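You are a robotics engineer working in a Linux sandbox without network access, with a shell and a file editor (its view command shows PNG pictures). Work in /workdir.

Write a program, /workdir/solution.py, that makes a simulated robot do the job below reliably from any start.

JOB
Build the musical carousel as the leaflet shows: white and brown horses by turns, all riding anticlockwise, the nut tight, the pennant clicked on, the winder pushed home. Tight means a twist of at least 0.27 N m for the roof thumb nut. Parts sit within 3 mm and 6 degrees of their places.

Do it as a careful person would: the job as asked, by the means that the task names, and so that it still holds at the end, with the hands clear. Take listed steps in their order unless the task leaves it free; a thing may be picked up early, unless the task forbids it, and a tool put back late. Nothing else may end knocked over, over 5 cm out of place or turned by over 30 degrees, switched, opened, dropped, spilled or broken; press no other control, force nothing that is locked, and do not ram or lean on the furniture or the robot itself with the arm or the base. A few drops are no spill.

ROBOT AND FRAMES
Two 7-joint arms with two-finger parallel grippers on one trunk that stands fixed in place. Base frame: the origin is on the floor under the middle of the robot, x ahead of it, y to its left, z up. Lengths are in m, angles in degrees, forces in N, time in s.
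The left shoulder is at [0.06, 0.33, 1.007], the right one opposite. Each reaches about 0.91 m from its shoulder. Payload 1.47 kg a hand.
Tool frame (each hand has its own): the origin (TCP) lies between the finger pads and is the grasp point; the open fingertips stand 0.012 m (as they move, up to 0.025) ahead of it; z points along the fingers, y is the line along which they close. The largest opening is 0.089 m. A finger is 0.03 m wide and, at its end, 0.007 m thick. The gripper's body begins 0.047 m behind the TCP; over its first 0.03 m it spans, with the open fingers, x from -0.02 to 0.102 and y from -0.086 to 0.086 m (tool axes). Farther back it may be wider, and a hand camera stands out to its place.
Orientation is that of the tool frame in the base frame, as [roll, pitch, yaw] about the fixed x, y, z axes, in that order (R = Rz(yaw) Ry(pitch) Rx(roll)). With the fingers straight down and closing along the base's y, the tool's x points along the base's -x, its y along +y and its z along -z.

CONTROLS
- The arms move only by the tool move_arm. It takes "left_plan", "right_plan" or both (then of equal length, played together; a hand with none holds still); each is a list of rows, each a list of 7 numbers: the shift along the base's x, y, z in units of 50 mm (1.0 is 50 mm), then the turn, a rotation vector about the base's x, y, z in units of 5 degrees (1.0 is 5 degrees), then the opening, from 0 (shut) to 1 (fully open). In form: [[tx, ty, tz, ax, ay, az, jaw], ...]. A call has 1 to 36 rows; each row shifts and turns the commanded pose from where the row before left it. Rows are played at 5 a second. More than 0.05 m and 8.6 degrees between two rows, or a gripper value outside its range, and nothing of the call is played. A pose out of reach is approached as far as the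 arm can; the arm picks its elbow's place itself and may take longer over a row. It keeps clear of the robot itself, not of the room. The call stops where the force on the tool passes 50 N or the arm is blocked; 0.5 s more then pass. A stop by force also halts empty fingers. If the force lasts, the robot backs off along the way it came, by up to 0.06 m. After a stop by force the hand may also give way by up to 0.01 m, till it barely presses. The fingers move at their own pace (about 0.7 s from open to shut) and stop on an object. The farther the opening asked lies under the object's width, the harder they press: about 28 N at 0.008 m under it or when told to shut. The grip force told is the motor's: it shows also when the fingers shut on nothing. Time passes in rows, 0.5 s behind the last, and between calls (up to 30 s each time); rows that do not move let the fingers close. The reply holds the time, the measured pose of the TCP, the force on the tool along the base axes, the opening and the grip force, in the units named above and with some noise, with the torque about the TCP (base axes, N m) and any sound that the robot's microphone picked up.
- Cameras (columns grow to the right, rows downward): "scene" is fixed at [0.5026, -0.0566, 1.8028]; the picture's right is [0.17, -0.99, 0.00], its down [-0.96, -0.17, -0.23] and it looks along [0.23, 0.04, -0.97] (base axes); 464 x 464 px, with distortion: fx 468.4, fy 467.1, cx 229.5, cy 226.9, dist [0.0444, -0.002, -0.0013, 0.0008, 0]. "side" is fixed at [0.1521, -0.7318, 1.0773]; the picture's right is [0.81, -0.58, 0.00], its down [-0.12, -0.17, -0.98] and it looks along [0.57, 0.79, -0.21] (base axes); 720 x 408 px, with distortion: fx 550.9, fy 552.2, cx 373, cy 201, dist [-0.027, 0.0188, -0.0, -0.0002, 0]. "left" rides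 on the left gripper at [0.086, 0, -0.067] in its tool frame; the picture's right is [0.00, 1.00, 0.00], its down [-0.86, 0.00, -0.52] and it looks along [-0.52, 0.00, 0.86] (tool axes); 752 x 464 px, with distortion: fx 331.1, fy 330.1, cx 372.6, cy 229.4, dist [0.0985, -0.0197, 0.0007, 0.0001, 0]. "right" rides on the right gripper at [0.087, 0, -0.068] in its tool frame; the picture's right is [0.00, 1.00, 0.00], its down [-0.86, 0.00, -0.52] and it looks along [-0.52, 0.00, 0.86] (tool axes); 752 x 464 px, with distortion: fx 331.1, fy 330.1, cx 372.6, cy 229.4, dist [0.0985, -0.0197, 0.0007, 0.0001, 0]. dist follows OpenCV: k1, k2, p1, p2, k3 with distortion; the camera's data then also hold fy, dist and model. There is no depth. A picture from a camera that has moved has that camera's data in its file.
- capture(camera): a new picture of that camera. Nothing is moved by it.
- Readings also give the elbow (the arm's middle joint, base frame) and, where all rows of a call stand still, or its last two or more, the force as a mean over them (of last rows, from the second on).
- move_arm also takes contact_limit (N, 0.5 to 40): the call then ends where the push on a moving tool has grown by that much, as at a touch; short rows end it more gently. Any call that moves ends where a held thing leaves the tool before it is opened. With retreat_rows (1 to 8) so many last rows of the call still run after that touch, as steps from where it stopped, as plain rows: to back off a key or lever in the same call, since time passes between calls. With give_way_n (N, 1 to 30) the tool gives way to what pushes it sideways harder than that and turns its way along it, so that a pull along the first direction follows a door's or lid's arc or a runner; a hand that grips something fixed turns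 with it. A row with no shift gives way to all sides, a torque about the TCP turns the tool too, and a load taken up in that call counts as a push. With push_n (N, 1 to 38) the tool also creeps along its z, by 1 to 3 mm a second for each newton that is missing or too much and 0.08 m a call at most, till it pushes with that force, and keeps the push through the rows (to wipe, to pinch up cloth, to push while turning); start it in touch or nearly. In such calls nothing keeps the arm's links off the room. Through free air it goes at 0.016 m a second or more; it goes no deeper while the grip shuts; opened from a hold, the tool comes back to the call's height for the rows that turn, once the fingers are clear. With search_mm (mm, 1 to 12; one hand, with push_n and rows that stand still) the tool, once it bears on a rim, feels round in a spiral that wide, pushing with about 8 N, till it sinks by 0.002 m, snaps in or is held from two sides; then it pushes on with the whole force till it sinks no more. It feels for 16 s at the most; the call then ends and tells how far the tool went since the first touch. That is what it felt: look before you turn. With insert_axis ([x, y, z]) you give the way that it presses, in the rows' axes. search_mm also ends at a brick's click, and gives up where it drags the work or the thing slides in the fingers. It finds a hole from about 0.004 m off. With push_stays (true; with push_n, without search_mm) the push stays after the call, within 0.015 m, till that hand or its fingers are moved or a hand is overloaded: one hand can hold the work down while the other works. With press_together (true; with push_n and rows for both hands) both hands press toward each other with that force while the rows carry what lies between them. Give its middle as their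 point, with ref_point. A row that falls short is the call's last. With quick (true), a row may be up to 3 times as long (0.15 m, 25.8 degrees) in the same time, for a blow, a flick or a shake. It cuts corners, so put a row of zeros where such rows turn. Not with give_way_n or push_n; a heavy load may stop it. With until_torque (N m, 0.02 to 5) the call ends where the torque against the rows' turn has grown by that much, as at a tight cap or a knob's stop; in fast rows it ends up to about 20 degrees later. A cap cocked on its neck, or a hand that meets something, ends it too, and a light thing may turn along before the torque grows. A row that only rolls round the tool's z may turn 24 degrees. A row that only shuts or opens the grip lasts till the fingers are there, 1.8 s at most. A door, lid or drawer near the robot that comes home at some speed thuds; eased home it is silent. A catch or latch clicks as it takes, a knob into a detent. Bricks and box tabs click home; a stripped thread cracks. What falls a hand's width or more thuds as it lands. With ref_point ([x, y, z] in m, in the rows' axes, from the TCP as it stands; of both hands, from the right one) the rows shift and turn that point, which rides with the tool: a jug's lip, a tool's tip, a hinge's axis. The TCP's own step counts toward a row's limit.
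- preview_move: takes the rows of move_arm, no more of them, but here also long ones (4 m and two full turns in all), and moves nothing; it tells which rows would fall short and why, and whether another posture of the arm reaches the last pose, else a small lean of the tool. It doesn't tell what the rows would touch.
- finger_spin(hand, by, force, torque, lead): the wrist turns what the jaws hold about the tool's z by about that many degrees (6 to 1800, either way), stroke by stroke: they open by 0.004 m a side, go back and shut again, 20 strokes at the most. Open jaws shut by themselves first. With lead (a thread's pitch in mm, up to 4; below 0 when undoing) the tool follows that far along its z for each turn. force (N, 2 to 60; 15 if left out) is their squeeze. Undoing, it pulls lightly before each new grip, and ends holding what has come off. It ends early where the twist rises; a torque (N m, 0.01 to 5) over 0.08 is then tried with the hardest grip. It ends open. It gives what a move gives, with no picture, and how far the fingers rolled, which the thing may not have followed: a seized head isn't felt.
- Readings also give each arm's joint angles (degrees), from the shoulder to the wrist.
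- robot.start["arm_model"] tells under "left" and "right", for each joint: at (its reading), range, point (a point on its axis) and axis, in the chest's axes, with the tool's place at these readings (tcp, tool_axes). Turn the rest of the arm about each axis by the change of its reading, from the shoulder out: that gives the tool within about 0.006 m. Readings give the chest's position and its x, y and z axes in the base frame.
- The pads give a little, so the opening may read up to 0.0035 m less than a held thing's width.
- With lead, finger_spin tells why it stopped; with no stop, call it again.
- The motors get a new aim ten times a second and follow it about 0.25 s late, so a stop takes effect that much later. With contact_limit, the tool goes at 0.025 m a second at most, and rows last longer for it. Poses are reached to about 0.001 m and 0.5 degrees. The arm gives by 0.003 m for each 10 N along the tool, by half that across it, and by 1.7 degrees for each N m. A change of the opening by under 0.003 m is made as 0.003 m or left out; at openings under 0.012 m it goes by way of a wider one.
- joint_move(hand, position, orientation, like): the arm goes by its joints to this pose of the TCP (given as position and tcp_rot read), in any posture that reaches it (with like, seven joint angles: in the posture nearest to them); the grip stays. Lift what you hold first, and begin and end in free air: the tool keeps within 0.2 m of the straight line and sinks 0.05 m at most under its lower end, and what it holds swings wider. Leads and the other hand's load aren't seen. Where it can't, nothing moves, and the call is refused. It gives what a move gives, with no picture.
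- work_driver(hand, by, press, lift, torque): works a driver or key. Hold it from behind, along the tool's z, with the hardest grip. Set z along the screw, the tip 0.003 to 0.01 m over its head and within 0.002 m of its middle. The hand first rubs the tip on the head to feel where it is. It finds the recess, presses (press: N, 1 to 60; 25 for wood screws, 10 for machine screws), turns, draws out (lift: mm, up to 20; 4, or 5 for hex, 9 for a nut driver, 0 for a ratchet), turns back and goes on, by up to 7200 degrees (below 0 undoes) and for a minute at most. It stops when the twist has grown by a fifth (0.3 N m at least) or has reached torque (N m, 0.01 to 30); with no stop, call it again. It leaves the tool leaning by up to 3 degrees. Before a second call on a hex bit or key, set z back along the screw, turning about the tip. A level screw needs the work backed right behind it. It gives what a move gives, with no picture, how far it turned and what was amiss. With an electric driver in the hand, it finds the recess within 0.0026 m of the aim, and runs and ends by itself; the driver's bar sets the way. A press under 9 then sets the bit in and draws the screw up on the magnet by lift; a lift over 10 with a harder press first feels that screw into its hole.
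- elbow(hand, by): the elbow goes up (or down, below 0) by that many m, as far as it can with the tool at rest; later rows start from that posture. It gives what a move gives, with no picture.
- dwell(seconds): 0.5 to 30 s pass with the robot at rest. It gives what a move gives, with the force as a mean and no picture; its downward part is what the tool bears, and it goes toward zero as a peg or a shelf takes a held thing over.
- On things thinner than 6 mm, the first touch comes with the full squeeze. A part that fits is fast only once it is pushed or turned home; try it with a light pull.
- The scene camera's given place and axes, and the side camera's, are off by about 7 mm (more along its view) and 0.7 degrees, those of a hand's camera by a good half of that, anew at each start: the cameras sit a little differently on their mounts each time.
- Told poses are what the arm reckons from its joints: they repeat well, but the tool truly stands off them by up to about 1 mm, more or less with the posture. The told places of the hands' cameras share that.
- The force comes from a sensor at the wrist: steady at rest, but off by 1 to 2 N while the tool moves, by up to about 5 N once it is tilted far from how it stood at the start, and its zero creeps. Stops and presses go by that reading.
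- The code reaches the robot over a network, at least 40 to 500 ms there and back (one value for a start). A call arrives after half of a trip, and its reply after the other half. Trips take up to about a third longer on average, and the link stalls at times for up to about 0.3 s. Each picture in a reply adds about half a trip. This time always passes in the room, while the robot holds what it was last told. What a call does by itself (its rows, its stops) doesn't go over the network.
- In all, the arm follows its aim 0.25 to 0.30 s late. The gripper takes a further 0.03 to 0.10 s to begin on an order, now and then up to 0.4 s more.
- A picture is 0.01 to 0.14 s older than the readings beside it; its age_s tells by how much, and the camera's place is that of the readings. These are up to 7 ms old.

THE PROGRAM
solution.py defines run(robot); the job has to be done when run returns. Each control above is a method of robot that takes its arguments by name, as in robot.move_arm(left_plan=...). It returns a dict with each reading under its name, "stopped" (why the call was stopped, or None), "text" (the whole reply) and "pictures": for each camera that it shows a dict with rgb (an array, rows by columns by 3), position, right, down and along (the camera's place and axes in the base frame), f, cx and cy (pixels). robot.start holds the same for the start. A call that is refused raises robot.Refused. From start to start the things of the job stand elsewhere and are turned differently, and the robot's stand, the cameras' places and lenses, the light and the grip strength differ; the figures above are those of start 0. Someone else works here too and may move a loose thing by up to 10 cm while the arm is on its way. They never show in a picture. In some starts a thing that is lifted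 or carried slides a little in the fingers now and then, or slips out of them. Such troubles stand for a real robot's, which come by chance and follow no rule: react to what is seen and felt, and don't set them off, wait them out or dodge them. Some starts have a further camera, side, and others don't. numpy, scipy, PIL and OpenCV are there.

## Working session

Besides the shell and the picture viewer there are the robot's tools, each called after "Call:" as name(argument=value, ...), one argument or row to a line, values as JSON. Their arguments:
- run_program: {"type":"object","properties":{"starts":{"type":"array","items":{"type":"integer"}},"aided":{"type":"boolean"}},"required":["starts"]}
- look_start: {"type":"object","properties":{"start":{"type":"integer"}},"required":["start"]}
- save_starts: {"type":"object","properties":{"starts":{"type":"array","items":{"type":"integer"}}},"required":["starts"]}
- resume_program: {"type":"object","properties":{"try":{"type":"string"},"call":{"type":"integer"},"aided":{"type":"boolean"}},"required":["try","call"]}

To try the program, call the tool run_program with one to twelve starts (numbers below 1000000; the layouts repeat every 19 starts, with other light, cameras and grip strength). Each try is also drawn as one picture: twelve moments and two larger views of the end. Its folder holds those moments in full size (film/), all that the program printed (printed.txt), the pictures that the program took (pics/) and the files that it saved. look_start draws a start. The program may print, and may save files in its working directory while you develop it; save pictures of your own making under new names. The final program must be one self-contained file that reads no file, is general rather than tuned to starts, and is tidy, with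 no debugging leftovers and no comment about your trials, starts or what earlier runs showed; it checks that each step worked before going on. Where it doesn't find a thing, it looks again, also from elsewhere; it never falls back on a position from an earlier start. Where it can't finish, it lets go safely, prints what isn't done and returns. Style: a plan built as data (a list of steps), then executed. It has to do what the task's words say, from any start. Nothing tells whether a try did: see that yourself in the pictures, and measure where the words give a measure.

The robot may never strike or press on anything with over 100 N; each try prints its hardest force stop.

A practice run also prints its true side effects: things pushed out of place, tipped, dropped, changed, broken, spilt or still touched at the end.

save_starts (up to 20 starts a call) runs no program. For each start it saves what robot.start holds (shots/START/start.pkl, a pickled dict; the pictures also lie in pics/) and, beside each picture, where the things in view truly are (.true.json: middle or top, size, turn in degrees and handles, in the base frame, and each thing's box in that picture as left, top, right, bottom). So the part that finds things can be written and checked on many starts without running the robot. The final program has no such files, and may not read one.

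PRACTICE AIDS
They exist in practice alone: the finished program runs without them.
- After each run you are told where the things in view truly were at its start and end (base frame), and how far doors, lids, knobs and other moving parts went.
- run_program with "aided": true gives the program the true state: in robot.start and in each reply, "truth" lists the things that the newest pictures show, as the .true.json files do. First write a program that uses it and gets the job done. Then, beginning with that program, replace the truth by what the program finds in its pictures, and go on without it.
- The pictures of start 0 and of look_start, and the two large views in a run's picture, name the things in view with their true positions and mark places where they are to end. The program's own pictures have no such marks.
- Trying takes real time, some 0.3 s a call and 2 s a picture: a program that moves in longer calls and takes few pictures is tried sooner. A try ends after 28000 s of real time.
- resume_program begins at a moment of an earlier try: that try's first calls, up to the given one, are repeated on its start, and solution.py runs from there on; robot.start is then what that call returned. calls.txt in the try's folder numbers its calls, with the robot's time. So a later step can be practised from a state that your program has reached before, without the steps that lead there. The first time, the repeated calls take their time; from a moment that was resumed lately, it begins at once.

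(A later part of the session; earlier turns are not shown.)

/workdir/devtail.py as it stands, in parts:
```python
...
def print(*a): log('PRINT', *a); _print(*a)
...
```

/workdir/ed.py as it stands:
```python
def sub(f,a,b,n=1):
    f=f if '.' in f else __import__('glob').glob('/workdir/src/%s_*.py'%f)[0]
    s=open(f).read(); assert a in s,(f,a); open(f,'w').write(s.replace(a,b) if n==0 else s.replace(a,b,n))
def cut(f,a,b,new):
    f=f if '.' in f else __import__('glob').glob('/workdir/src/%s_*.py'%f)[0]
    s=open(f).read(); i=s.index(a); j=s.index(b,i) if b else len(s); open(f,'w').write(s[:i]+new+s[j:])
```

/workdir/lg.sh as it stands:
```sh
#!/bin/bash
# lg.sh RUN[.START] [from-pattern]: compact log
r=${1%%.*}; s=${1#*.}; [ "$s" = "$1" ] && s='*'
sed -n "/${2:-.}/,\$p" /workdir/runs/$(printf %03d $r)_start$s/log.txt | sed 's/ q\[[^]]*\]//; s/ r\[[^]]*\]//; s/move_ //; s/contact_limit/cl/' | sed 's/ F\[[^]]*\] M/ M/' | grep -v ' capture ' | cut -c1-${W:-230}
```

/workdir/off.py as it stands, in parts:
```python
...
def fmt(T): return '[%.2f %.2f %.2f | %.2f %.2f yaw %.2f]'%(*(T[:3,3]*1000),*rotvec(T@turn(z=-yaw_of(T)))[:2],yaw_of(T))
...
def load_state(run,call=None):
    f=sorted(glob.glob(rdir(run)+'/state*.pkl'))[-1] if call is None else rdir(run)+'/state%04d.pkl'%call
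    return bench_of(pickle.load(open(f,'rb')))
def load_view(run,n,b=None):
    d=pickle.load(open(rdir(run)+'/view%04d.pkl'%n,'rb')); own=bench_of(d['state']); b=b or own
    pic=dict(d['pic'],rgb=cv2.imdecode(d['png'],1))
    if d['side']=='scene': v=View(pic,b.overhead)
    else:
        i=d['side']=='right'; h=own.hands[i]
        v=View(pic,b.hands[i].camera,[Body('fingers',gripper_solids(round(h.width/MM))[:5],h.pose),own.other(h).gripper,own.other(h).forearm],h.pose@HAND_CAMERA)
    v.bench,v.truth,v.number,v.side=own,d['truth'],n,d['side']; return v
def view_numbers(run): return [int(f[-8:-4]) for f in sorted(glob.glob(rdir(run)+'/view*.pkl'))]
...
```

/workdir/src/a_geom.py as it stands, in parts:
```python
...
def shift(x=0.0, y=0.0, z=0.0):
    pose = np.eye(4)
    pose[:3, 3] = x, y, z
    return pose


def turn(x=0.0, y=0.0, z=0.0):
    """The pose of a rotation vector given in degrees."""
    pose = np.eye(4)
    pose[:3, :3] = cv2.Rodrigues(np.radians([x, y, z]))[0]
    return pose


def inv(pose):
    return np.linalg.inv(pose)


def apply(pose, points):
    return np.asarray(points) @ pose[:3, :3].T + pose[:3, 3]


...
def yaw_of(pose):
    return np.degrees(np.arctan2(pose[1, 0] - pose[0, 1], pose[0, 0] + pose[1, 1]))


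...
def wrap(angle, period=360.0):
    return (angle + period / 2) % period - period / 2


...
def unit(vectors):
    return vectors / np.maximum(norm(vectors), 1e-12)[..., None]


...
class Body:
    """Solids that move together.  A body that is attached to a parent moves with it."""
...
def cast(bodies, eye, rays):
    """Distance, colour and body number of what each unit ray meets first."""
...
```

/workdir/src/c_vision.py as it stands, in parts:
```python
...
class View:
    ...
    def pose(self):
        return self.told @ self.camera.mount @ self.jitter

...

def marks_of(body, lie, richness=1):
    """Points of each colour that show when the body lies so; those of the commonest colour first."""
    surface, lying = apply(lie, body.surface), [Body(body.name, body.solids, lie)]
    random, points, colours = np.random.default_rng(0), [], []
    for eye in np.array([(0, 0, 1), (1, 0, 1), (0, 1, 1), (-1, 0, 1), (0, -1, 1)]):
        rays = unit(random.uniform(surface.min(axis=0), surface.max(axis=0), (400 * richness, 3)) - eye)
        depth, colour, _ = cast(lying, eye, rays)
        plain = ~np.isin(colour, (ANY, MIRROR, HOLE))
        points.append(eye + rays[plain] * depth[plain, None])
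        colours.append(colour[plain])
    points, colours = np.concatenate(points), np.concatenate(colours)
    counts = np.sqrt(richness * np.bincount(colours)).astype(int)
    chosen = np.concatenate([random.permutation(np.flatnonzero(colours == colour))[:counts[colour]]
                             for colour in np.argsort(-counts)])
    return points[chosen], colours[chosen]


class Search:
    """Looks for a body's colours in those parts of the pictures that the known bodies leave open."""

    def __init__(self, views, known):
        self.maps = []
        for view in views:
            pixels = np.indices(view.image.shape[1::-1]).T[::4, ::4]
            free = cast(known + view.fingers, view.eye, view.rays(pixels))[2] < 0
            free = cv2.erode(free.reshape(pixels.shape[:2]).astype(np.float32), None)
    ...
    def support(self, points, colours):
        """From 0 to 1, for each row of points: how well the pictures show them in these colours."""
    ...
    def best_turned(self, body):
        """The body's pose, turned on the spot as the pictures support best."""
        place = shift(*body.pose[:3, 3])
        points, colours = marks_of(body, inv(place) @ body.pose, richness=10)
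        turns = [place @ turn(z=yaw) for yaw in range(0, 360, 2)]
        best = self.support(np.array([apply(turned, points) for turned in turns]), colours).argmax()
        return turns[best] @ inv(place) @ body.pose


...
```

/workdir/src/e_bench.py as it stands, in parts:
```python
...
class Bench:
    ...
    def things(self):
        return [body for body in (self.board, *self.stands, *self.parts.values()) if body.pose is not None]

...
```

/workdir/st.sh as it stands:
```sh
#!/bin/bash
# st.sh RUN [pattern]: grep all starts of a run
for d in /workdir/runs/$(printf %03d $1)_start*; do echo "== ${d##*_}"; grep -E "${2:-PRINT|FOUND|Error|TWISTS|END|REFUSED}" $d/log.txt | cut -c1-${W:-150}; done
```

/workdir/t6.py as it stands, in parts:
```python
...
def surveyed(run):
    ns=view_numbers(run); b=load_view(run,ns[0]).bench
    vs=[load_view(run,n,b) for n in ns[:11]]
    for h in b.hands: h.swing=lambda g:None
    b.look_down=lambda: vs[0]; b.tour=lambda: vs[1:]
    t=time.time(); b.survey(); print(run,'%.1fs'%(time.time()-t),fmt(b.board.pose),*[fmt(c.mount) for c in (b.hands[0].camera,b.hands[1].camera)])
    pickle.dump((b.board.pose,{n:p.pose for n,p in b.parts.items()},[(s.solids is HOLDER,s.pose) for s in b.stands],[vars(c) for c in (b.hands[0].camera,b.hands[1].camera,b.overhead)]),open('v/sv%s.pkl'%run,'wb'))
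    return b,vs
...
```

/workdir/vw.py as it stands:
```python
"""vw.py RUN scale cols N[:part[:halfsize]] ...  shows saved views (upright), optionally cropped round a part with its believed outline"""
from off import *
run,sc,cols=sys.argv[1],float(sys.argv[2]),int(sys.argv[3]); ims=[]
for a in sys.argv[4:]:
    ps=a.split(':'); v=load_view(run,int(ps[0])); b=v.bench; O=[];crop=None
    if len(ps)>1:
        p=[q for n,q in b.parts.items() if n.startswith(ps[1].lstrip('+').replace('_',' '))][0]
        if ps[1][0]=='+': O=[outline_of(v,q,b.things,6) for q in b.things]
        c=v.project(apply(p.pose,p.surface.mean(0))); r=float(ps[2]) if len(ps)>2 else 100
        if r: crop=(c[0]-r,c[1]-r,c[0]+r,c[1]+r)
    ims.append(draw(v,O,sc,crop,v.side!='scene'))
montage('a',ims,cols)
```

Call:
run_program(
  starts=[3,4,6,7,9],
  aided=true,
)

```text
start 3: the program ran to its end; ended at 261 s after 124 calls; force stops 0; side effects: mc winder is still touched; picture: runs/032_start3/film.png
truly, at the start (base frame, m): carousel drum middle [0.71, -0.002, 0.854], turned -90.0 degrees; music movement middle [0.585, 0.165, 0.762], turned -90.0 degrees; drum cover middle [0.78, 0.28, 0.756], turned -90.0 degrees; carousel platform middle [0.62, 0.283, 0.758], turned -90.0 degrees; white carousel horse middle [0.581, -0.137, 0.797], turned -90.0 degrees; brown carousel horse middle [0.581, -0.227, 0.797], turned -90.0 degrees; white carousel horse middle [0.581, -0.317, 0.797], turned -90.0 degrees; brown carousel horse middle [0.646, -0.182, 0.797], turned -90.0 degrees; mirror column middle [0.645, -0.285, 0.792], turned -90.0 degrees; carousel roof middle [0.77, -0.275, 0.769], turned -90.0 degrees; carousel winder middle [0.66, 0.164, 0.764], turned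 -90.0 degrees; roof thumb nut middle [0.58, 0.09, 0.761], turned -90.0 degrees; carousel pennant middle [0.58, -0.047, 0.768], turned -90.0 degrees; carousel project board middle [0.71, 0.0, 0.751], turned -90.0 degrees
truly, at the end (base frame, m): carousel drum middle [0.711, 0.002, 0.854], turned -89.0 degrees; music movement middle [0.711, -0.027, 0.774], turned -89.0 degrees; drum cover middle [0.78, 0.28, 0.756], turned -90.0 degrees; carousel platform middle [0.62, 0.283, 0.758], turned -90.0 degrees; white carousel horse middle [0.582, -0.138, 0.797], turned -90.0 degrees; brown carousel horse middle [0.582, -0.228, 0.797], turned -90.0 degrees; white carousel horse middle [0.582, -0.318, 0.797], turned -90.0 degrees; brown carousel horse middle [0.647, -0.183, 0.797], turned -90.0 degrees; mirror column middle [0.645, -0.285, 0.792], turned -90.0 degrees; carousel roof middle [0.77, -0.275, 0.769], turned -90.0 degrees; carousel winder middle [0.712, -0.075, 0.773], turned -91.0 degrees; roof thumb nut middle [0.58, 0.09, 0.761], turned -90.0 degrees; carousel pennant middle [0.58, -0.047, 0.768], turned -90.0 degrees; carousel project board middle [0.71, 0.0, 0.751], turned -90.0 degrees; carousel leaflet middle [1.041, -0.048, 0.873], turned -92.0 degrees

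start 4: the program ran to its end; ended at 246 s after 128 calls; force stops 0; side effects: mc winder is still touched; picture: runs/032_start4/film.png
truly, at the start (base frame, m): carousel drum middle [0.706, -0.018, 0.854], turned -91.0 degrees; music movement middle [0.585, 0.151, 0.762], turned -91.0 degrees; drum cover middle [0.782, 0.262, 0.756], turned -91.0 degrees; carousel platform middle [0.622, 0.269, 0.758], turned -91.0 degrees; white carousel horse middle [0.574, -0.151, 0.797], turned -91.0 degrees; brown carousel horse middle [0.572, -0.241, 0.797], turned -91.0 degrees; white carousel horse middle [0.57, -0.331, 0.797], turned -91.0 degrees; brown carousel horse middle [0.638, -0.197, 0.797], turned -91.0 degrees; mirror column middle [0.635, -0.3, 0.792], turned -91.0 degrees; carousel roof middle [0.76, -0.293, 0.769], turned -91.0 degrees; carousel winder middle [0.66, 0.149, 0.764], turned -91.0 degrees; roof thumb nut middle [0.578, 0.077, 0.761], turned -91.0 degrees; carousel pennant middle [0.575, -0.06, 0.768], turned -91.0 degrees; carousel project board middle [0.706, -0.016, 0.751], turned -91.0 degrees
truly, at the end (base frame, m): carousel drum middle [0.706, -0.015, 0.855], turned -92.0 degrees; music movement middle [0.705, -0.044, 0.774], turned -92.0 degrees; drum cover middle [0.782, 0.262, 0.756], turned -91.0 degrees; carousel platform middle [0.622, 0.269, 0.758], turned -91.0 degrees; white carousel horse middle [0.575, -0.152, 0.797], turned -92.0 degrees; brown carousel horse middle [0.573, -0.242, 0.797], turned -91.0 degrees; white carousel horse middle [0.571, -0.332, 0.797], turned -92.0 degrees; brown carousel horse middle [0.639, -0.198, 0.797], turned -92.0 degrees; mirror column middle [0.635, -0.3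, 0.792], turned -91.0 degrees; carousel roof middle [0.76, -0.293, 0.769], turned -91.0 degrees; carousel winder middle [0.704, -0.088, 0.772], turned -92.0 degrees; roof thumb nut middle [0.578, 0.077, 0.761], turned -91.0 degrees; carousel pennant middle [0.575, -0.06, 0.768], turned -91.0 degrees; carousel project board middle [0.706, -0.016, 0.751], turned -91.0 degrees; carousel leaflet middle [1.004, -0.069, 0.873], turned -86.0 degrees

start 6: the program ran to its end; ended at 231 s after 119 calls; force stops 0; side effects: mc winder is still touched; picture: runs/032_start6/film.png
truly, at the start (base frame, m): carousel drum middle [0.71, -0.002, 0.854], turned -90.0 degrees; music movement middle [0.585, 0.165, 0.762], turned -90.0 degrees; drum cover middle [0.78, 0.28, 0.756], turned -90.0 degrees; carousel platform middle [0.62, 0.283, 0.758], turned -90.0 degrees; white carousel horse middle [0.581, -0.137, 0.797], turned -90.0 degrees; brown carousel horse middle [0.581, -0.227, 0.797], turned -90.0 degrees; white carousel horse middle [0.581, -0.317, 0.797], turned -90.0 degrees; brown carousel horse middle [0.646, -0.182, 0.797], turned -90.0 degrees; mirror column middle [0.645, -0.285, 0.792], turned -90.0 degrees; carousel roof middle [0.77, -0.275, 0.769], turned -90.0 degrees; carousel winder middle [0.66, 0.164, 0.764], turned -90.0 degrees; roof thumb nut middle [0.58, 0.09, 0.761], turned -90.0 degrees; carousel pennant middle [0.58, -0.047, 0.768], turned -90.0 degrees; carousel project board middle [0.71, 0.0, 0.751], turned -90.0 degrees
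truly, at the end (base frame, m): carousel drum middle [0.711, 0.003, 0.854], turned -89.0 degrees; music movement middle [0.712, -0.026, 0.774], turned -89.0 degrees; drum cover middle [0.78, 0.28, 0.756], turned -90.0 degrees; carousel platform middle [0.62, 0.283, 0.758], turned -90.0 degrees; white carousel horse middle [0.582, -0.138, 0.797], turned -90.0 degrees; brown carousel horse middle [0.582, -0.228, 0.797], turned -90.0 degrees; white carousel horse middle [0.582, -0.318, 0.797], turned -90.0 degrees; brown carousel horse middle [0.647, -0.183, 0.797], turned -90.0 degrees; mirror column middle [0.645, -0.285, 0.792], turned -90.0 degrees; carousel roof middle [0.77, -0.275, 0.769], turned -90.0 degrees; carousel winder middle [0.712, -0.076, 0.773], turned -90.0 degrees; roof thumb nut middle [0.58, 0.09, 0.761], turned -90.0 degrees; carousel pennant middle [0.58, -0.047, 0.768], turned -90.0 degrees; carousel project board middle [0.71, 0.0, 0.751], turned -90.0 degrees; carousel leaflet middle [1.033, -0.042, 0.873], turned -82.0 degrees

start 7: the program ran to its end; ended at 213 s after 73 calls; force stops 0; side effects: none; picture: runs/032_start7/film.png
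truly, at the start (base frame, m): carousel drum middle [0.71, -0.002, 0.854], turned -90.0 degrees; music movement middle [0.585, 0.165, 0.762], turned -90.0 degrees; drum cover middle [0.78, 0.28, 0.756], turned -90.0 degrees; carousel platform middle [0.62, 0.283, 0.758], turned -90.0 degrees; white carousel horse middle [0.581, -0.137, 0.797], turned -90.0 degrees; brown carousel horse middle [0.581, -0.227, 0.797], turned -90.0 degrees; white carousel horse middle [0.581, -0.317, 0.797], turned -90.0 degrees; brown carousel horse middle [0.646, -0.182, 0.797], turned -90.0 degrees; mirror column middle [0.645, -0.285, 0.792], turned -90.0 degrees; carousel roof middle [0.77, -0.275, 0.769], turned -90.0 degrees; carousel winder middle [0.66, 0.164, 0.764], turned -90.0 degrees; roof thumb nut middle [0.58, 0.09, 0.761], turned -90.0 degrees; carousel pennant middle [0.58, -0.047, 0.768], turned -90.0 degrees
truly, at the end (base frame, m): carousel drum middle [0.71, -0.002, 0.854], turned -90.0 degrees; music movement middle [0.585, 0.165, 0.762], turned -90.0 degrees; drum cover middle [0.78, 0.28, 0.756], turned -90.0 degrees; carousel platform middle [0.62, 0.283, 0.758], turned -90.0 degrees; white carousel horse middle [0.581, -0.137, 0.797], turned -90.0 degrees; brown carousel horse middle [0.581, -0.227, 0.797], turned -90.0 degrees; white carousel horse middle [0.581, -0.317, 0.797], turned -90.0 degrees; brown carousel horse middle [0.646, -0.182, 0.797], turned -90.0 degrees; mirror column middle [0.645, -0.285, 0.792], turned -90.0 degrees; carousel roof middle [0.77, -0.275, 0.769], turned -90.0 degrees; carousel winder middle [0.66, 0.164, 0.764], turned -90.0 degrees; roof thumb nut middle [0.58, 0.09, 0.761], turned -90.0 degrees; carousel pennant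 middle [0.58, -0.047, 0.768], turned -90.0 degrees
Once more, since no hand can take the movement and set it in.
Once more, since no hand can take the movement and set it in.
EXCEPTION

start 9: the program ran to its end; ended at 304 s after 132 calls; force stops 0; side effects: mc winder is still touched; picture: runs/032_start9/film.png
truly, at the start (base frame, m): carousel drum middle [0.706, -0.008, 0.854], turned -92.0 degrees; music movement middle [0.587, 0.162, 0.762], turned -92.0 degrees; drum cover middle [0.785, 0.271, 0.756], turned -92.0 degrees; carousel platform middle [0.625, 0.279, 0.758], turned -92.0 degrees; white carousel horse middle [0.574, -0.14, 0.797], turned -92.0 degrees; brown carousel horse middle [0.571, -0.23, 0.797], turned -92.0 degrees; white carousel horse middle [0.568, -0.32, 0.797], turned -92.0 degrees; brown carousel horse middle [0.637, -0.187, 0.797], turned -92.0 degrees; mirror column middle [0.633, -0.289, 0.792], turned -92.0 degrees; carousel roof middle [0.758, -0.283, 0.769], turned -92.0 degrees; carousel winder middle [0.662, 0.159, 0.764], turned -92.0 degrees; roof thumb nut middle [0.579, 0.087, 0.761], turned -92.0 degrees; carousel pennant middle [0.575, -0.049, 0.768], turned -92.0 degrees; carousel project board middle [0.706, -0.007, 0.751], turned -92.0 degrees
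truly, at the end (base frame, m): carousel drum middle [0.706, -0.005, 0.854], turned -92.0 degrees; music movement middle [0.705, -0.034, 0.774], turned -92.0 degrees; drum cover middle [0.785, 0.271, 0.756], turned -92.0 degrees; carousel platform middle [0.626, 0.279, 0.758], turned -92.0 degrees; white carousel horse middle [0.575, -0.141, 0.797], turned -92.0 degrees; brown carousel horse middle [0.572, -0.231, 0.797], turned -92.0 degrees; white carousel horse middle [0.569, -0.321, 0.797], turned -92.0 degrees; brown carousel horse middle [0.638, -0.188, 0.797], turned -92.0 degrees; mirror column middle [0.633, -0.289, 0.792], turned -92.0 degrees; carousel roof middle [0.758, -0.283, 0.769], turned -92.0 degrees; carousel winder middle [0.703, -0.082, 0.772], turned -92.0 degrees; roof thumb nut middle [0.58, 0.087, 0.761], turned -92.0 degrees; carousel pennant middle [0.575, -0.049, 0.768], turned -92.0 degrees; carousel project board middle [0.707, -0.007, 0.751], turned -92.0 degrees; carousel leaflet middle [1.015, 0.022, 0.873], turned -92.0 degrees
```

```bash
cd /workdir; W=230 ./st.sh 32 'heard|PRINT|Error' | grep -v RES; for s in 4 9; do W=200 ./lg.sh 32.$s 'RES touch' | sed 's/carousel //g' | grep -E "RES|TRUTH|push_n"; done; W=200 ./lg.sh 32.7 | grep -v '^ #' | head -30
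```

```text
== start3
== start4
== start6
== start7
PRINT Once more, since no hand can take the movement and set it in.
PRINT Once more, since no hand can take the movement and set it in.
== start9
RES touch []
TRUTH drum [0.706, -0.015, 0.854] yaw -92.0 tilt 0 z[0.749, 0.96]; winder [0.703, -0.087, 0.773] yaw -92.0 tilt 1 z[0.77, 0.777];
 #110 l n8 {'push_n': 10, 'press_together': True} t224 p[708.5 66. 787.1] M[-2.14 7.42 1.7 ] T[-0.02 0.01 -0.05] w0.0 g22
 #110 r n8 {'push_n': 10, 'press_together': True} t224 p[704.5 -120.9 788.1] M[-1.98 -8.67 2.26] T[-0.05 -0.02 0.04] w0.0 g22
RES push 10 []
TRUTH drum [0.706, -0.015, 0.854] yaw -92.0 tilt 0 z[0.749, 0.96]; winder [0.704, -0.087, 0.773] yaw -91.0 tilt 6 z[0.768, 0.778];
 #112 l n8 {'push_n': 20, 'press_together': True} t226 p[711.1 66.4 787.3] M[-2.51 17.93 3.35] T[-0.12 -0.03 -0.08] w0.0 g22
 #112 r n8 {'push_n': 20, 'press_together': True} t226 p[706.1 -120. 788.2] M[-4.69 -17.94 4.75] T[-0.15 -0.02 0.08] w0.0 g22
RES push 20 []
TRUTH drum [0.708, -0.014, 0.854] yaw -92.0 tilt 0 z[0.749, 0.96]; winder [0.705, -0.086, 0.773] yaw -91.0 tilt 6 z[0.768, 0.778];
 #114 l n8 {'push_n': 30, 'press_together': True} t228 p[713.1 66.3 787.3] M[-2.44 28.68 4.8 ] T[-0.12 -0.01 -0.09] w0.0 g23
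 #114 r n8 {'push_n': 30, 'press_together': True} t228 p[706.5 -119.6 788.3] M[-6.85 -27.37 7.15] T[-0.25 0.08 0.11] w0.0 g22
RES push 30 []
TRUTH drum [0.71, -0.014, 0.854] yaw -93.0 tilt 0 z[0.749, 0.96]; winder [0.706, -0.086, 0.773] yaw -91.0 tilt 6 z[0.768, 0.778];
 #116 l n8 {'push_n': 38, 'press_together': True} t231 p[715. 66.4 787.5] M[-2.64 37.71 6.33] T[-0.14 -0.01 -0.12] w0.0 g22
 #116 r n8 {'push_n': 38, 'press_together': True} t231 p[708.2 -119.4 788.6] M[-9.55 -35.4 8.99] T[-0.32 0.12 0.14] w0.0 g22
RES push 38 []
TRUTH drum [0.711, -0.014, 0.854] yaw -93.0 tilt 0 z[0.749, 0.96]; winder [0.708, -0.086, 0.773] yaw -91.0 tilt 7 z[0.768, 0.778];
 #118 l n8 {'push_n': 1, 'press_together': True} t233 p[708. 67.5 787.3] M[1.02 10.05 1.06] T[0.01 -0.02 0.02] w0.0 g22
 #118 r n8 {'push_n': 1, 'press_together': True} t233 p[703.5 -119.7 787.7] M[-0.44 -9.83 2.13] T[0.07 -0.06 -0.01] w0.0 g22
RES eased []
TRUTH drum [0.707, -0.013, 0.854] yaw -91.0 tilt 0 z[0.749, 0.96]; winder [0.705, -0.085, 0.773] yaw -93.0 tilt 9 z[0.767, 0.778];
RES free []
TRUTH drum [0.707, -0.013, 0.854] yaw -91.0 tilt 0 z[0.749, 0.96]; winder [0.706, -0.085, 0.773] yaw -92.0 tilt 13 z[0.766, 0.779];
RES pulled []
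TRUTH drum [0.706, -0.015, 0.855] yaw -92.0 tilt 0 z[0.749, 0.96]; winder [0.704, -0.088, 0.772] yaw -92.0 tilt 13 z[0.765, 0.779];
RES touch []
TRUTH drum [0.706, -0.007, 0.854] yaw -92.0 tilt 0 z[0.749, 0.96]; winder [0.703, -0.079, 0.773] yaw -91.0 tilt 1 z[0.77, 0.776];
 #114 l n8 {'push_n': 10, 'press_together': True} t274 p[708.7 74.7 786.5] M[-1.95 6.8 1.24] T[0.03 0.02 -0.04] w0.0 g22
 #114 r n8 {'push_n': 10, 'press_together': True} t274 p[703.8 -112.5 787.4] M[-2.66 -9.04 3.24] T[-0.11 0.04 0.03] w0.0 g22
RES push 10 []
TRUTH drum [0.706, -0.007, 0.854] yaw -92.0 tilt 0 z[0.749, 0.96]; winder [0.703, -0.079, 0.773] yaw -91.0 tilt 2 z[0.769, 0.776];
 #116 l n8 {'push_n': 20, 'press_together': True} t278 p[711. 75.2 786.5] M[-2.33 17.4 2.67] T[0.01 0.01 -0.06] w0.0 g22
 #116 r n8 {'push_n': 20, 'press_together': True} t278 p[705.2 -111.4 787.7] M[-5.21 -18.53 5.28] T[-0.18 0.05 0.07] w0.0 g22
RES push 20 []
TRUTH drum [0.708, -0.006, 0.854] yaw -93.0 tilt 0 z[0.749, 0.96]; winder [0.705, -0.078, 0.773] yaw -91.0 tilt 2 z[0.769, 0.776];
 #118 l n8 {'push_n': 30, 'press_together': True} t281 p[713.6 75.6 786.7] M[-1.19 27.77 3.81] T[-0.06 0.02 -0.06] w0.0 g22
 #118 r n8 {'push_n': 30, 'press_together': True} t281 p[706.7 -111. 787.7] M[-7.56 -28.01 7.17] T[-0.27 0.14 0.11] w0.0 g22
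RES push 30 []
TRUTH drum [0.71, -0.006, 0.854] yaw -93.0 tilt 0 z[0.749, 0.96]; winder [0.706, -0.078, 0.773] yaw -92.0 tilt 2 z[0.769, 0.776];
 #120 l n8 {'push_n': 38, 'press_together': True} t284 p[715.6 75.8 786.8] M[-1.86 36.6 5.54] T[-0.08 0.06 -0.08] w0.0 g22
 #120 r n8 {'push_n': 38, 'press_together': True} t284 p[707.4 -110.7 787.8] M[-9.92 -36.13 8.92] T[-0.38 0.1 0.13] w0.0 g22
RES push 38 []
TRUTH drum [0.712, -0.005, 0.854] yaw -94.0 tilt 0 z[0.749, 0.96]; winder [0.707, -0.077, 0.773] yaw -92.0 tilt 2 z[0.769, 0.776];
 #122 l n8 {'push_n': 1, 'press_together': True} t287 p[708.8 76.6 786.4] M[1.38 10.16 0.97] T[0.11 0.04 0.01] w0.0 g22
 #122 r n8 {'push_n': 1, 'press_together': True} t287 p[702.9 -111.3 787. ] M[ 0.2 -10.2 1.98] T[0.03 0.08 -0.03] w0.0 g22
RES eased []
TRUTH drum [0.707, -0.005, 0.854] yaw -92.0 tilt 0 z[0.749, 0.96]; winder [0.704, -0.077, 0.773] yaw -94.0 tilt 1 z[0.769, 0.776];
RES free []
TRUTH drum [0.707, -0.005, 0.854] yaw -92.0 tilt 0 z[0.749, 0.96]; winder [0.704, -0.077, 0.773] yaw -92.0 tilt 3 z[0.768, 0.777];
RES pulled []
TRUTH drum [0.706, -0.005, 0.854] yaw -92.0 tilt 0 z[0.749, 0.96]; winder [0.703, -0.082, 0.772] yaw -92.0 tilt 2 z[0.769, 0.776];
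CHECKPOINT 25 surveyed cpu 18
CHECKPOINT 25 trouble cpu 18
PRINT Once more, since no hand can take the movement and set it in.
REFIT [0.63 0.6 0.6 0.58 0.17 0.58 0.59 0.58 0.59 0.59 0.21 0.6 0.58 0.22 0.58 0.16 0.6 0.59]
REFIT [0.9 0.85]
REFIT [0.93 0.89]
REFIT [0.95 0.91]
REFIT [0.72 0.69]
REFIT [0.78 0.74]
REFIT [0.77 0.74]
REFIT [0.85 0.81]
REFIT [0.73 0.69]
REFIT [0.78 0.74]
REFIT [0.72 0.69]
REFIT [0.85 0.82]
REFIT [0.83 0.81]
CHECKPOINT 49 trouble cpu 25
PRINT Once more, since no hand can take the movement and set it in.
REFIT [0.63 0.58 0.58 0.58 0.18 0.58 0.58 0.58 0.59 0.58 0.21 0.58 0.58 0.23 0.58 0.16 0.6 0.59]
REFIT [0.91 0.86]
REFIT [0.93 0.89]
REFIT [0.96 0.92]
REFIT [0.73 0.69]
REFIT [0.8 0.76]
REFIT [0.76 0.72]
REFIT [0.84 0.8 ]
REFIT [0.75 0.71]
REFIT [0.78 0.74]
REFIT [0.69 0.65]
REFIT [0.85 0.81]
```

```bash
cd /workdir; tail -12 runs/032_start7/log.txt | cut -c1-200; python - <<'E'
from off import *
b=load_state('32.7',25)
print(fmt(b.board.pose))
for n,p in b.parts.items(): print(n,fmt(p.pose))
E
for s in 3 6 9; do echo == $s; grep -E "STEPIN|TRUTH" runs/032_start$s/log.txt | head -27 | sed 's/carousel //g; s/ | [^]]*\]/]/; s/STEPIN //; s/ z\[[^]]*\]//g' | tr '\n' ' ' | sed 's/TRUTH/\n T/g; s/; \[/;\n[/g'; echo; done
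```

```text
 self.fetch()
 ~~~~~~~~~~^^
 File "solution.py", line 1389, in fetch
 self.choose(*self.bench.hands)
 ~~~~~~~~~~~^^^^^^^^^^^^^^^^^^^
 File "solution.py", line 1362, in choose
 self.hand, self.grip, self.seat = choose_grip(self.bench, self.step, hands)
          ~~~~~~~~~~~^^^^^^^^^^^^^^^^^^^^^^^^^^^^^^
 File "solution.py", line 1282, in choose_grip
 raise Trouble(f"no hand can take the {part.name} and set it in")
<run_path>.Trouble: no hand can take the movement and set it in

[710.45 0.06 749.03 | 0.00 0.00 yaw -90.11]
drum [710.39 -0.01 749.45 | 0.00 0.00 yaw 69.82]
cover [780.78 280.16 749.59 | 0.00 0.00 yaw -90.11]
platform [620.72 283.39 749.66 | 0.00 0.00 yaw 89.93]
roof [769.88 -275.22 748.72 | 0.00 0.00 yaw 89.99]
column [645.00 -284.98 749.30 | 0.00 0.00 yaw -90.11]
movement [585.53 165.53 749.31 | 0.00 0.00 yaw -90.04]
first white horse [580.18 -134.44 749.81 | 3.00 1.60 yaw -90.36]
second white horse [579.85 -315.62 749.75 | 2.12 1.58 yaw -90.31]
first brown horse [644.94 -179.91 749.24 | 2.85 1.68 yaw -90.20]
second brown horse [579.94 -224.72 749.66 | 2.72 1.56 yaw -90.67]
winder [660.77 164.64 764.55 | -0.39 1.12 yaw -90.43]
nut [580.59 90.54 749.77 | 0.00 0.00 yaw -90.11]
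pennant [580.24 -39.53 749.64 | 0.00 0.00 yaw -91.22]
== 3
[19.31 0.18 -0.25] [0.55 -0.23 -0.25] [18.51 -0.13 -0.05] [0.43 -0.35 -0.34] [17.20 0.37 -0.25] [0.35 -0.2 -0.31] [17.20 0.37 -0.15] [0.43 -0.18 -0.33] [16.11 0.01 -0.05] [0.36 -0.17 -0.46] 
 T drum [0.71, -0.002, 0.854] yaw -90.0 tilt 0; winder [0.709, -0.09, 0.773] yaw -90.0 tilt 0;
[14.98 0.45 -0.05] [0.39 0.08 -0.32] [14.28 0.44 -0.25] [0.57 0.49 -0.35] [13.48 0.14 -0.25] [0.8 0.79 -0.31] [12.58 0.34 -0.15] [0.94 0.95 -0.36] [11.18 0.60 -0.35] [0.48 -0.24 -0.4 ] 
 T drum [0.71, -0.002, 0.854] yaw -90.0 tilt 0; winder [0.71, -0.085, 0.773] yaw -90.0 tilt 0;
[10.42 0.42 -0.15] [0.56 -0.27 -0.41] [9.32 0.47 -0.45] [0.76 0.06 -0.46] [9.02 0.47 -0.25] [0.8 0.41 -0.4 ] [7.52 0.82 -0.55] [0.53 -0.16 -0.29] [7.52 0.82 -0.45] [0.57 -0.19 -0.31] 
 T drum [0.71, -0.002, 0.854] yaw -90.0 tilt 0; winder [0.71, -0.081, 0.773] yaw -90.0 tilt 0;
[6.61 0.70 -0.15] [0.53 -0.08 -0.33] [5.72 0.24 -0.45] [0.52 0.38 -0.31] [4.41 0.90 -0.65] [0.5 -0.14 -0.3 ] [3.61 0.69 -0.25] [0.55 -0.14 -0.29] [2.52 0.44 -0.35] [0.74 0.49 -0.32] 
 T drum [0.71, -0.002, 0.854] yaw -90.0 tilt 0; winder [0.709, -0.076, 0.773] yaw -90.0 tilt 0;
[1.48 0.67 -0.55] [0.52 -0.11 -0.37] [0.28 0.47 -0.45] [0.5 -0.03 -0.41] [0.28 0.47 -0.45] [0.42 -0.07 -0.44] 
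== 6
[20.47 -0.09 -0.08] [-0.2 0.51 -0.52] [18.97 0.32 -0.28] [-0.33 0.4 -0.49] [18.27 -0.18 -0.08] [-0.2 0.49 -0.38] [16.87 0.33 -0.18] [-0.24 0.44 -0.46] [15.97 -0.07 -0.28] [-0.18 0.48 -0.37] 
 T drum [0.71, -0.002, 0.854] yaw -90.0 tilt 0; winder [0.71, -0.089, 0.773] yaw -90.0 tilt 1;
[14.67 0.92 0.03] [-0.1 0.03 -0.32] [14.67 0.92 0.03] [-0.32 -0.13 -0.5 ] [13.87 0.36 -0.47] [-0.2 0.51 -0.52] [12.57 0.86 -0.57] [-0.22 0.39 -0.39] [11.37 0.46 -0.47] [-0.3 0.35 -0.47] 
 T drum [0.71, -0.002, 0.854] yaw -90.0 tilt 0; winder [0.71, -0.085, 0.773] yaw -90.0 tilt 1;
[10.13 0.77 0.13] [-0.09 0.22 -0.68] [10.43 0.87 0.13] [-0.2 0.4 -0.36] [9.43 0.97 0.03] [-0.25 0.3 -0.59] [8.53 0.76 -0.27] [-0.34 0.39 -0.51] [6.93 1.06 -0.07] [-0.22 0.43 -0.47] 
 T drum [0.71, -0.002, 0.854] yaw -90.0 tilt 0; winder [0.711, -0.08, 0.773] yaw -90.0 tilt 1;
[6.14 0.31 -0.06] [-0.28 0.5 -0.44] [6.24 0.31 -0.16] [-0.33 0.4 -0.35] [4.84 0.51 -0.46] [-0.18 0.27 -0.52] [3.74 0.01 -0.26] [-0.05 0.53 -0.37] [2.54 0.82 -0.17] [-0.06 0.35 -0.43] 
 T drum [0.71, -0.002, 0.854] yaw -90.0 tilt 0; winder [0.71, -0.076, 0.773] yaw -90.0 tilt 1;
[2.56 0.79 -0.16] [-0.05 0.35 -0.47] [0.66 0.70 0.24] [-0.01 0.37 -0.7 ] [0.49 0.40 -0.00] [0.26 0.6 -0.55] 
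== 9
[19.62 -0.05 -0.25] [0.19 -0.3 -0.37] [18.22 -0.19 -0.45] [0.26 -0.3 -0.22] [18.22 -0.19 -0.35] [0.28 -0.34 -0.21] [16.72 -0.04 -0.55] [0.29 -0.01 -0.49] [16.00 0.48 -0.25] [0.64 0.43 -0.24] 
 T drum [0.706, -0.008, 0.854] yaw -92.0 tilt 0; winder [0.703, -0.096, 0.773] yaw -91.0 tilt 1;
[15.78 0.11 -0.29] [1.56 1.58 -0.24] [13.77 -0.40 -0.05] [0.09 0.28 -0.46] [13.40 -0.47 0.01] [0.51 0.96 -0.67] [11.86 -0.36 -0.35] [0.3 0.3 -0.29] [10.36 -0.31 -0.25] [0.16 -0.14 -0.33] 
 T drum [0.706, -0.008, 0.854] yaw -92.0 tilt 0; winder [0.703, -0.091, 0.773] yaw -91.0 tilt 1;
[10.72 0.27 -0.15] [0.16 -0.16 -0.34] [9.42 0.03 -0.15] [0.23 0.01 -0.34] [7.92 0.18 -0.25] [0.01 -0.08 -0.39] [7.92 0.18 -0.25] [-0.06 -0.11 -0.44] [6.82 0.24 -0.25] [0.01 -0.24 -0.49] 
 T drum [0.706, -0.008, 0.854] yaw -92.0 tilt 0; winder [0.703, -0.087, 0.773] yaw -91.0 tilt 1;
[6.43 0.14 -0.05] [0.23 0.29 -0.4 ] [4.63 0.14 -0.25] [0.26 0.23 -0.29] [4.73 0.15 -0.25] [0.25 0.09 -0.38] [3.33 0.20 -0.25] [0.08 0.16 -0.05] [3.17 0.04 -0.19] [0.61 1.26 -0.15] 
 T drum [0.706, -0.008, 0.854] yaw -92.0 tilt 0; winder [0.703, -0.083, 0.773] yaw -91.0 tilt 1;
[1.17 -0.02 -0.25] [0.25 0.66 -0.04] [-0.13 -0.10 -0.25] [0.1 -0.01 -0.22] [-0.13 -0.06 -0.25] [-0.01 0.1 -0.27] 
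```

```bash
cd /workdir && python - <<'E'
from off import *
print(view_numbers('32.7')[:11])
E
python vw.py 32.7 0.5 3 5 7 9 11 13 16 18 20 22
```

```text
[3, 5, 7, 9, 11, 13, 16, 18, 20, 22, 24]
```

View /workdir/v/a.png

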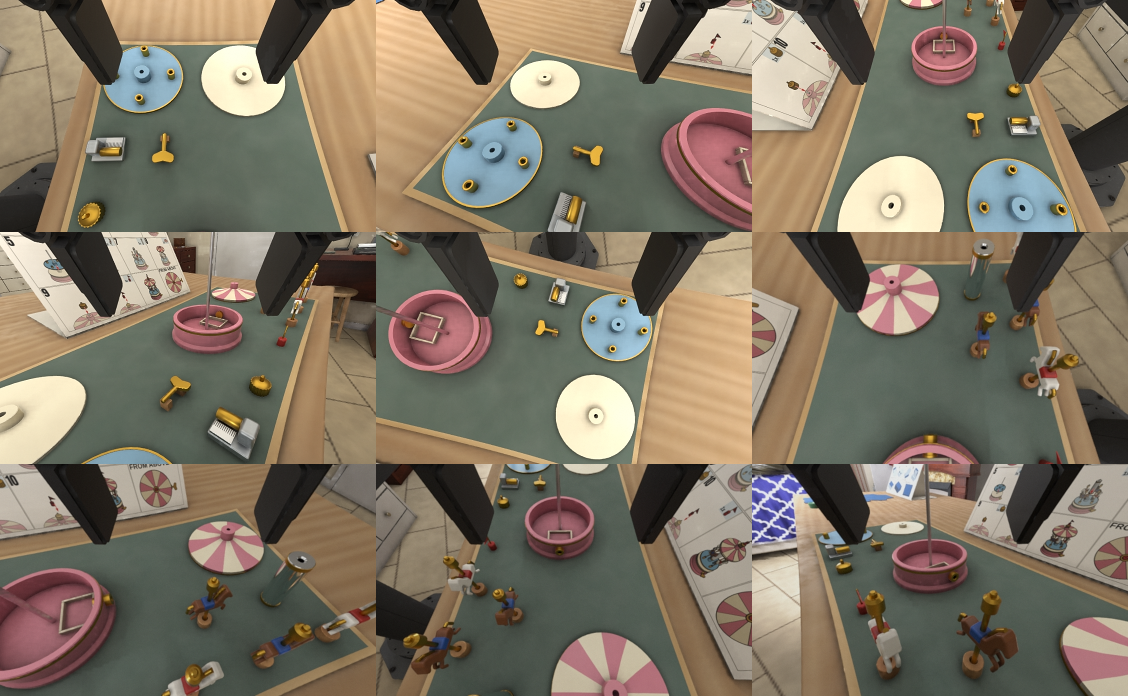

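```bash
cd /workdir && python - <<'E'
from ed import *
cut('c','def marks_of(','class Search:','''def marks_of(body, lie, telling=False):
    """Points of each colour that show when the body lies so; those of the commonest colour first.

    Telling marks are those that show which way the body is turned.
    """
    richness, surface = 10 if telling else 1, apply(lie, body.surface)
    lying, turned = ([Body(body.name, body.solids, turn(z=yaw) @ lie)] for yaw in (0, 0.4 * body.period))
    random, points, colours = np.random.default_rng(0), [], []
    for eye in np.array([(0, 0, 1), (1, 0, 1), (0, 1, 1), (-1, 0, 1), (0, -1, 1)]):
        rays = unit(random.uniform(surface.min(axis=0), surface.max(axis=0), (400 * richness, 3)) - eye)
        depth, colour, _ = cast(lying, eye, rays)
        plain = ~np.isin(colour, (ANY, MIRROR, HOLE))
        if telling:
            plain &= colour != cast(turned, eye, rays)[1]
        points.append(eye + rays[plain] * depth[plain, None])
        colours.append(colour[plain])
    points, colours = np.concatenate(points), np.concatenate(colours)
    counts = np.sqrt(richness * np.bincount(colours)).astype(int)
    chosen = np.concatenate([random.permutation(np.flatnonzero(colours == colour))[:counts[colour]]
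                             for colour in np.argsort(-counts)])
    return points[chosen], colours[chosen]


''')
sub('c','richness=10)','telling=True)')
sub('t6.py','b.tour=lambda: vs[1:]','b.tour=lambda look: vs[1:]')
E
cat > t10.py <<'E'
"""yaw support profiles"""
from off import *
for run in sys.argv[1:]:
    b=load_state(run,25); vs=[load_view(run,n,b) for n in view_numbers(run)[1:11]]
    out=[]
    for name in ('drum','platform','roof','movement','first white horse','first brown horse','winder','pennant'):
        p=b.parts[name]; pose=p.pose; p.pose=None
        S=Search(vs,b.things[1:]+[b.leaflet]); p.pose=pose
        place=shift(*pose[:3,3]); lie=turn(z=yaw_of(b.board.pose)-yaw_of(pose))@inv(place)@pose
        pts,col=marks_of(p,lie,True); yaws=np.arange(0,p.period,2)
        s=S.support(np.array([apply(place@turn(z=y),pts) for y in yaws]),col)
        far=np.abs(wrap(yaws,p.period))>p.period/12
        out.append('%s %d %.2f/%.2f'%(name[:8],wrap(yaws[s.argmax()],p.period),s.max(),s[far].max()))
    print(run,'; '.join(out))
E
time python t10.py 32.7 32.3 32.9 30.0
```

```text
32.7 drum -2 0.71/0.64; platform 0 0.69/0.60; roof 4 0.83/0.82; movement 2 0.75/0.60; first wh 0 0.67/0.40; first br 0 0.67/0.37; winder 0 0.74/0.43; pennant 0 0.51/0.28
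32.3 drum -2 0.69/0.64; platform 2 0.72/0.64; roof 2 0.84/0.81; movement 2 0.74/0.62; first wh 0 0.53/0.33; first br 0 0.60/0.37; winder -2 0.75/0.43; pennant 0 0.40/0.15
32.9 drum 0 0.69/0.65; platform 2 0.69/0.63; roof 4 0.86/0.84; movement 2 0.73/0.59; first wh 0 0.59/0.35; first br 0 0.58/0.33; winder 0 0.73/0.36; pennant 0 0.47/0.14
30.0 drum 0 0.70/0.63; platform 0 0.71/0.59; roof 2 0.82/0.81; movement -2 0.78/0.65; first wh 0 0.55/0.33; first br 0 0.62/0.36; winder 0 0.77/0.37; pennant 0 0.50/0.20
real	0m7.495s
user	0m7.113s
sys	0m0.271s
```

```bash
cd /workdir && grep -E "TWISTS" runs/030_start0/log.txt; W=170 ./lg.sh 30.0 'STEP tighten' | sed -n '14,75p' | grep -v "dwell" | head -30;  W=170 ./lg.sh 30.0 'STEP tighten' | sed -n '14,75p' | grep dwell | awk 'NR%2==0' | head -20
```

```text
TWISTS [0. 0.18 0.16 0.23 0.23 0.23 0.2 0.15 -0.01 0.04 -0.04 -0.03 0.06 0.2 0.1 ] 28.1
TWISTS [0. 0.07 0.14 0.23 0.28 0.16 0.15 0.18 0.08 0.08 0. -0.08 0.02 0.13 0.16] 28.3
TWISTS [0. 0.03 0.16 0.3 0.24 0.25 0.22 0.19 0.11 0.07 0.04 0.01 0.02 0.14 0.1 ] 28.0
TWISTS [0. 0.02 0.13 0.3 0.25 0.27 0.15 0.13 0.07 0.06 0.02 -0.03 -0.01 0.07 0.1 ] 28.3
 #561 l n3 t1194 p[688.2 19.9 989.9] F[0.4 -0.8 -0.4] T[0.08 -0.01 0.04] w39.8 g0
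 #562 l n7 {'cl': 4} t1196 p[701.9 -6.8 972.7] F[0.3 -1. -0.2] T[0.08 0. 0.04] w39.8 g0
 #563 l n2 t1197 p[702.8 -6.7 973.1] F[0.4 -1. -0.1] T[0.09 0.01 0.03] w39.8 g0
 #564 l n2 t1199 p[702.6 -6.7 974. ] M[0.55 -0.68 1.39] T[0.08 0.03 0.02] w23.0 g28
 #565 l n2 t1200 p[702.7 -6.8 972.8] M[0.47 -0.89 0.28] T[0.1 0.04 0.02] w39.4 g0
 #566 l n2 t1201 p[702.9 -6.7 973. ] F[0.5 -0.9 0.2] T[0.11 0.04 0.01] w39.4 g0
 #567 l n2 t1202 p[702.7 -6.8 972.8] F[0.5 -0.9 0.1] T[0.11 0.04 0.02] w39.4 g0
 #572 l n2 t1208 p[702.7 -6.7 972.8] M[0.2 -0.71 0.08] T[0.1 0.03 0.02] w23.0 g28
 #573 l n4 {'ref_point': [0.002, -0.003, -0.024]} t1209 p[703.1 -6.7 972.9] M[1.24 -1.78 -0.08] T[0.08 0.1 0.26] w23.0 g28
 #576 l n4 {'ref_point': [0.002, -0.003, -0.024]} t1213 p[703.4 -6.5 972.8] M[0.68 -1.01 0.29] T[0.15 0.11 0.26] w23.0 g28
 #579 l n4 {'ref_point': [0.001, -0.004, -0.024]} t1216 p[703.7 -6.4 972.8] M[1.5 -1.87 -0.05] T[0.13 0.04 0.31] w23.0 g28
 #582 l n4 {'ref_point': [0.001, -0.004, -0.024]} t1220 p[703.9 -6.4 972.8] M[2.52 -1.23 -0.2 ] T[0.13 0.01 0.31] w23.0 g28
 #585 l n4 {'ref_point': [0.001, -0.004, -0.024]} t1223 p[704. -6.3 972.9] M[2.64 -0.63 0.04] T[0.09 -0.01 0.29] w23.8 g28
 #588 l n4 {'ref_point': [0.001, -0.004, -0.024]} t1227 p[704. -6. 972.9] M[2.74 -0.48 -0.15] T[0.1 -0.03 0.24] w23.8 g28
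 #591 l n4 {'ref_point': [0.001, -0.004, -0.024]} t1230 p[704.4 -5.8 972.9] M[2.8 -0.19 -0.22] T[0.09 -0.11 0.18] w23.8 g28
 #594 l n4 {'ref_point': [0.0, -0.004, -0.024]} t1234 p[704.5 -5.6 973. ] M[2.77 -0.18 -0.18] T[0.12 0. 0.06] w23.8 g28
 #597 l n4 {'ref_point': [0.0, -0.005, -0.024]} t1237 p[704.7 -5.5 973. ] M[2.75 -0.32 -0.19] T[0.07 0.01 0.08] w23.8 g28
 #600 l n4 {'ref_point': [0.0, -0.005, -0.024]} t1241 p[705.1 -6.1 973. ] M[2.27 0.35 -0.23] T[0.09 0.06 0. ] w23.8 g28
 #568 dwell r n0 {'seconds': 0.5} t1203 p[707.6 -109.9 788.8] M[0.04 0.08 -0.49] T[0.03 -0.01 0. ] w28.1 g24
 #569 dwell r n0 {'seconds': 0.5} t1204 p[707.6 -109.9 788.8] M[0.04 0.11 -0.5 ] T[0.04 0.01 0. ] w28.1 g24
 #570 dwell r n0 {'seconds': 0.5} t1205 p[707.6 -109.9 788.8] M[0.07 0.12 -0.48] T[0.03 0.01 0.01] w28.1 g24
 #571 dwell r n0 {'seconds': 0.5} t1206 p[707.6 -109.9 788.8] M[0.06 0.13 -0.49] T[0.02 0.01 0.01] w28.1 g24
 #574 dwell r n0 {'seconds': 0.5} t1210 p[707.3 -110. 789. ] M[-1.5 -0.01 0.22] T[0.01 0.02 0.03] w28.1 g24
 #575 dwell r n0 {'seconds': 0.5} t1211 p[707.3 -110. 789. ] M[-1.7 -0.05 0.36] T[-0.01 0.02 0.03] w28.1 g24
 #577 dwell r n0 {'seconds': 0.5} t1214 p[707.3 -110.1 789. ] M[-1.71 -0.26 0.09] T[-0.01 0.03 0.03] w28.1 g24
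 #578 dwell r n0 {'seconds': 0.5} t1215 p[707.3 -110. 789. ] M[-1.6 -0.25 0.07] T[0.02 0.02 0.03] w28.1 g24
 #580 dwell r n0 {'seconds': 0.5} t1217 p[707.2 -110. 789. ] M[-2.17 -0.24 0.32] T[0.02 0.04 0.04] w28.1 g24
 #581 dwell r n0 {'seconds': 0.5} t1218 p[707.2 -110. 789. ] M[-2.26 -0.19 0.35] T[0. 0.05 0.04] w28.1 g24
 #583 dwell r n0 {'seconds': 0.5} t1221 p[707.1 -110.2 789.1] M[-2.71 -0.23 0.53] T[0. 0.06 0.01] w28.1 g24
 #584 dwell r n0 {'seconds': 0.5} t1222 p[707.1 -110.2 789.1] M[-2.63 -0.23 0.52] T[0.03 0.04 0.02] w28.1 g24
 #586 dwell r n0 {'seconds': 0.5} t1224 p[707.1 -110.2 789. ] M[-2.62 -0.25 0.51] T[0.02 0.06 0.03] w28.1 g24
 #587 dwell r n0 {'seconds': 0.5} t1225 p[707.1 -110.2 789. ] M[-2.56 -0.24 0.51] T[0.01 0.05 0.02] w28.1 g25
 #589 dwell r n0 {'seconds': 0.5} t1228 p[707.1 -110.2 789.1] M[-2.68 -0.3 0.59] T[0.01 0.06 0.03] w28.1 g23
 #590 dwell r n0 {'seconds': 0.5} t1229 p[707.1 -110.2 789.1] M[-2.68 -0.3 0.61] T[0.03 0.06 0.03] w28.1 g24
 #592 dwell r n0 {'seconds': 0.5} t1231 p[707.2 -110.2 789.1] M[-2.6 -0.33 0.59] T[0.02 0.05 0.03] w28.1 g24
 #593 dwell r n0 {'seconds': 0.5} t1232 p[707.2 -110.2 789.1] M[-2.57 -0.33 0.54] T[0.05 0.04 0.02] w28.1 g24
 #595 dwell r n0 {'seconds': 0.5} t1235 p[707.2 -110.2 789.1] M[-2.26 -0.3 0.44] T[0.05 0.05 0.05] w28.1 g24
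 #596 dwell r n0 {'seconds': 0.5} t1236 p[707.2 -110.2 789.1] M[-2.14 -0.28 0.41] T[0.07 0.05 0.06] w28.1 g23
```

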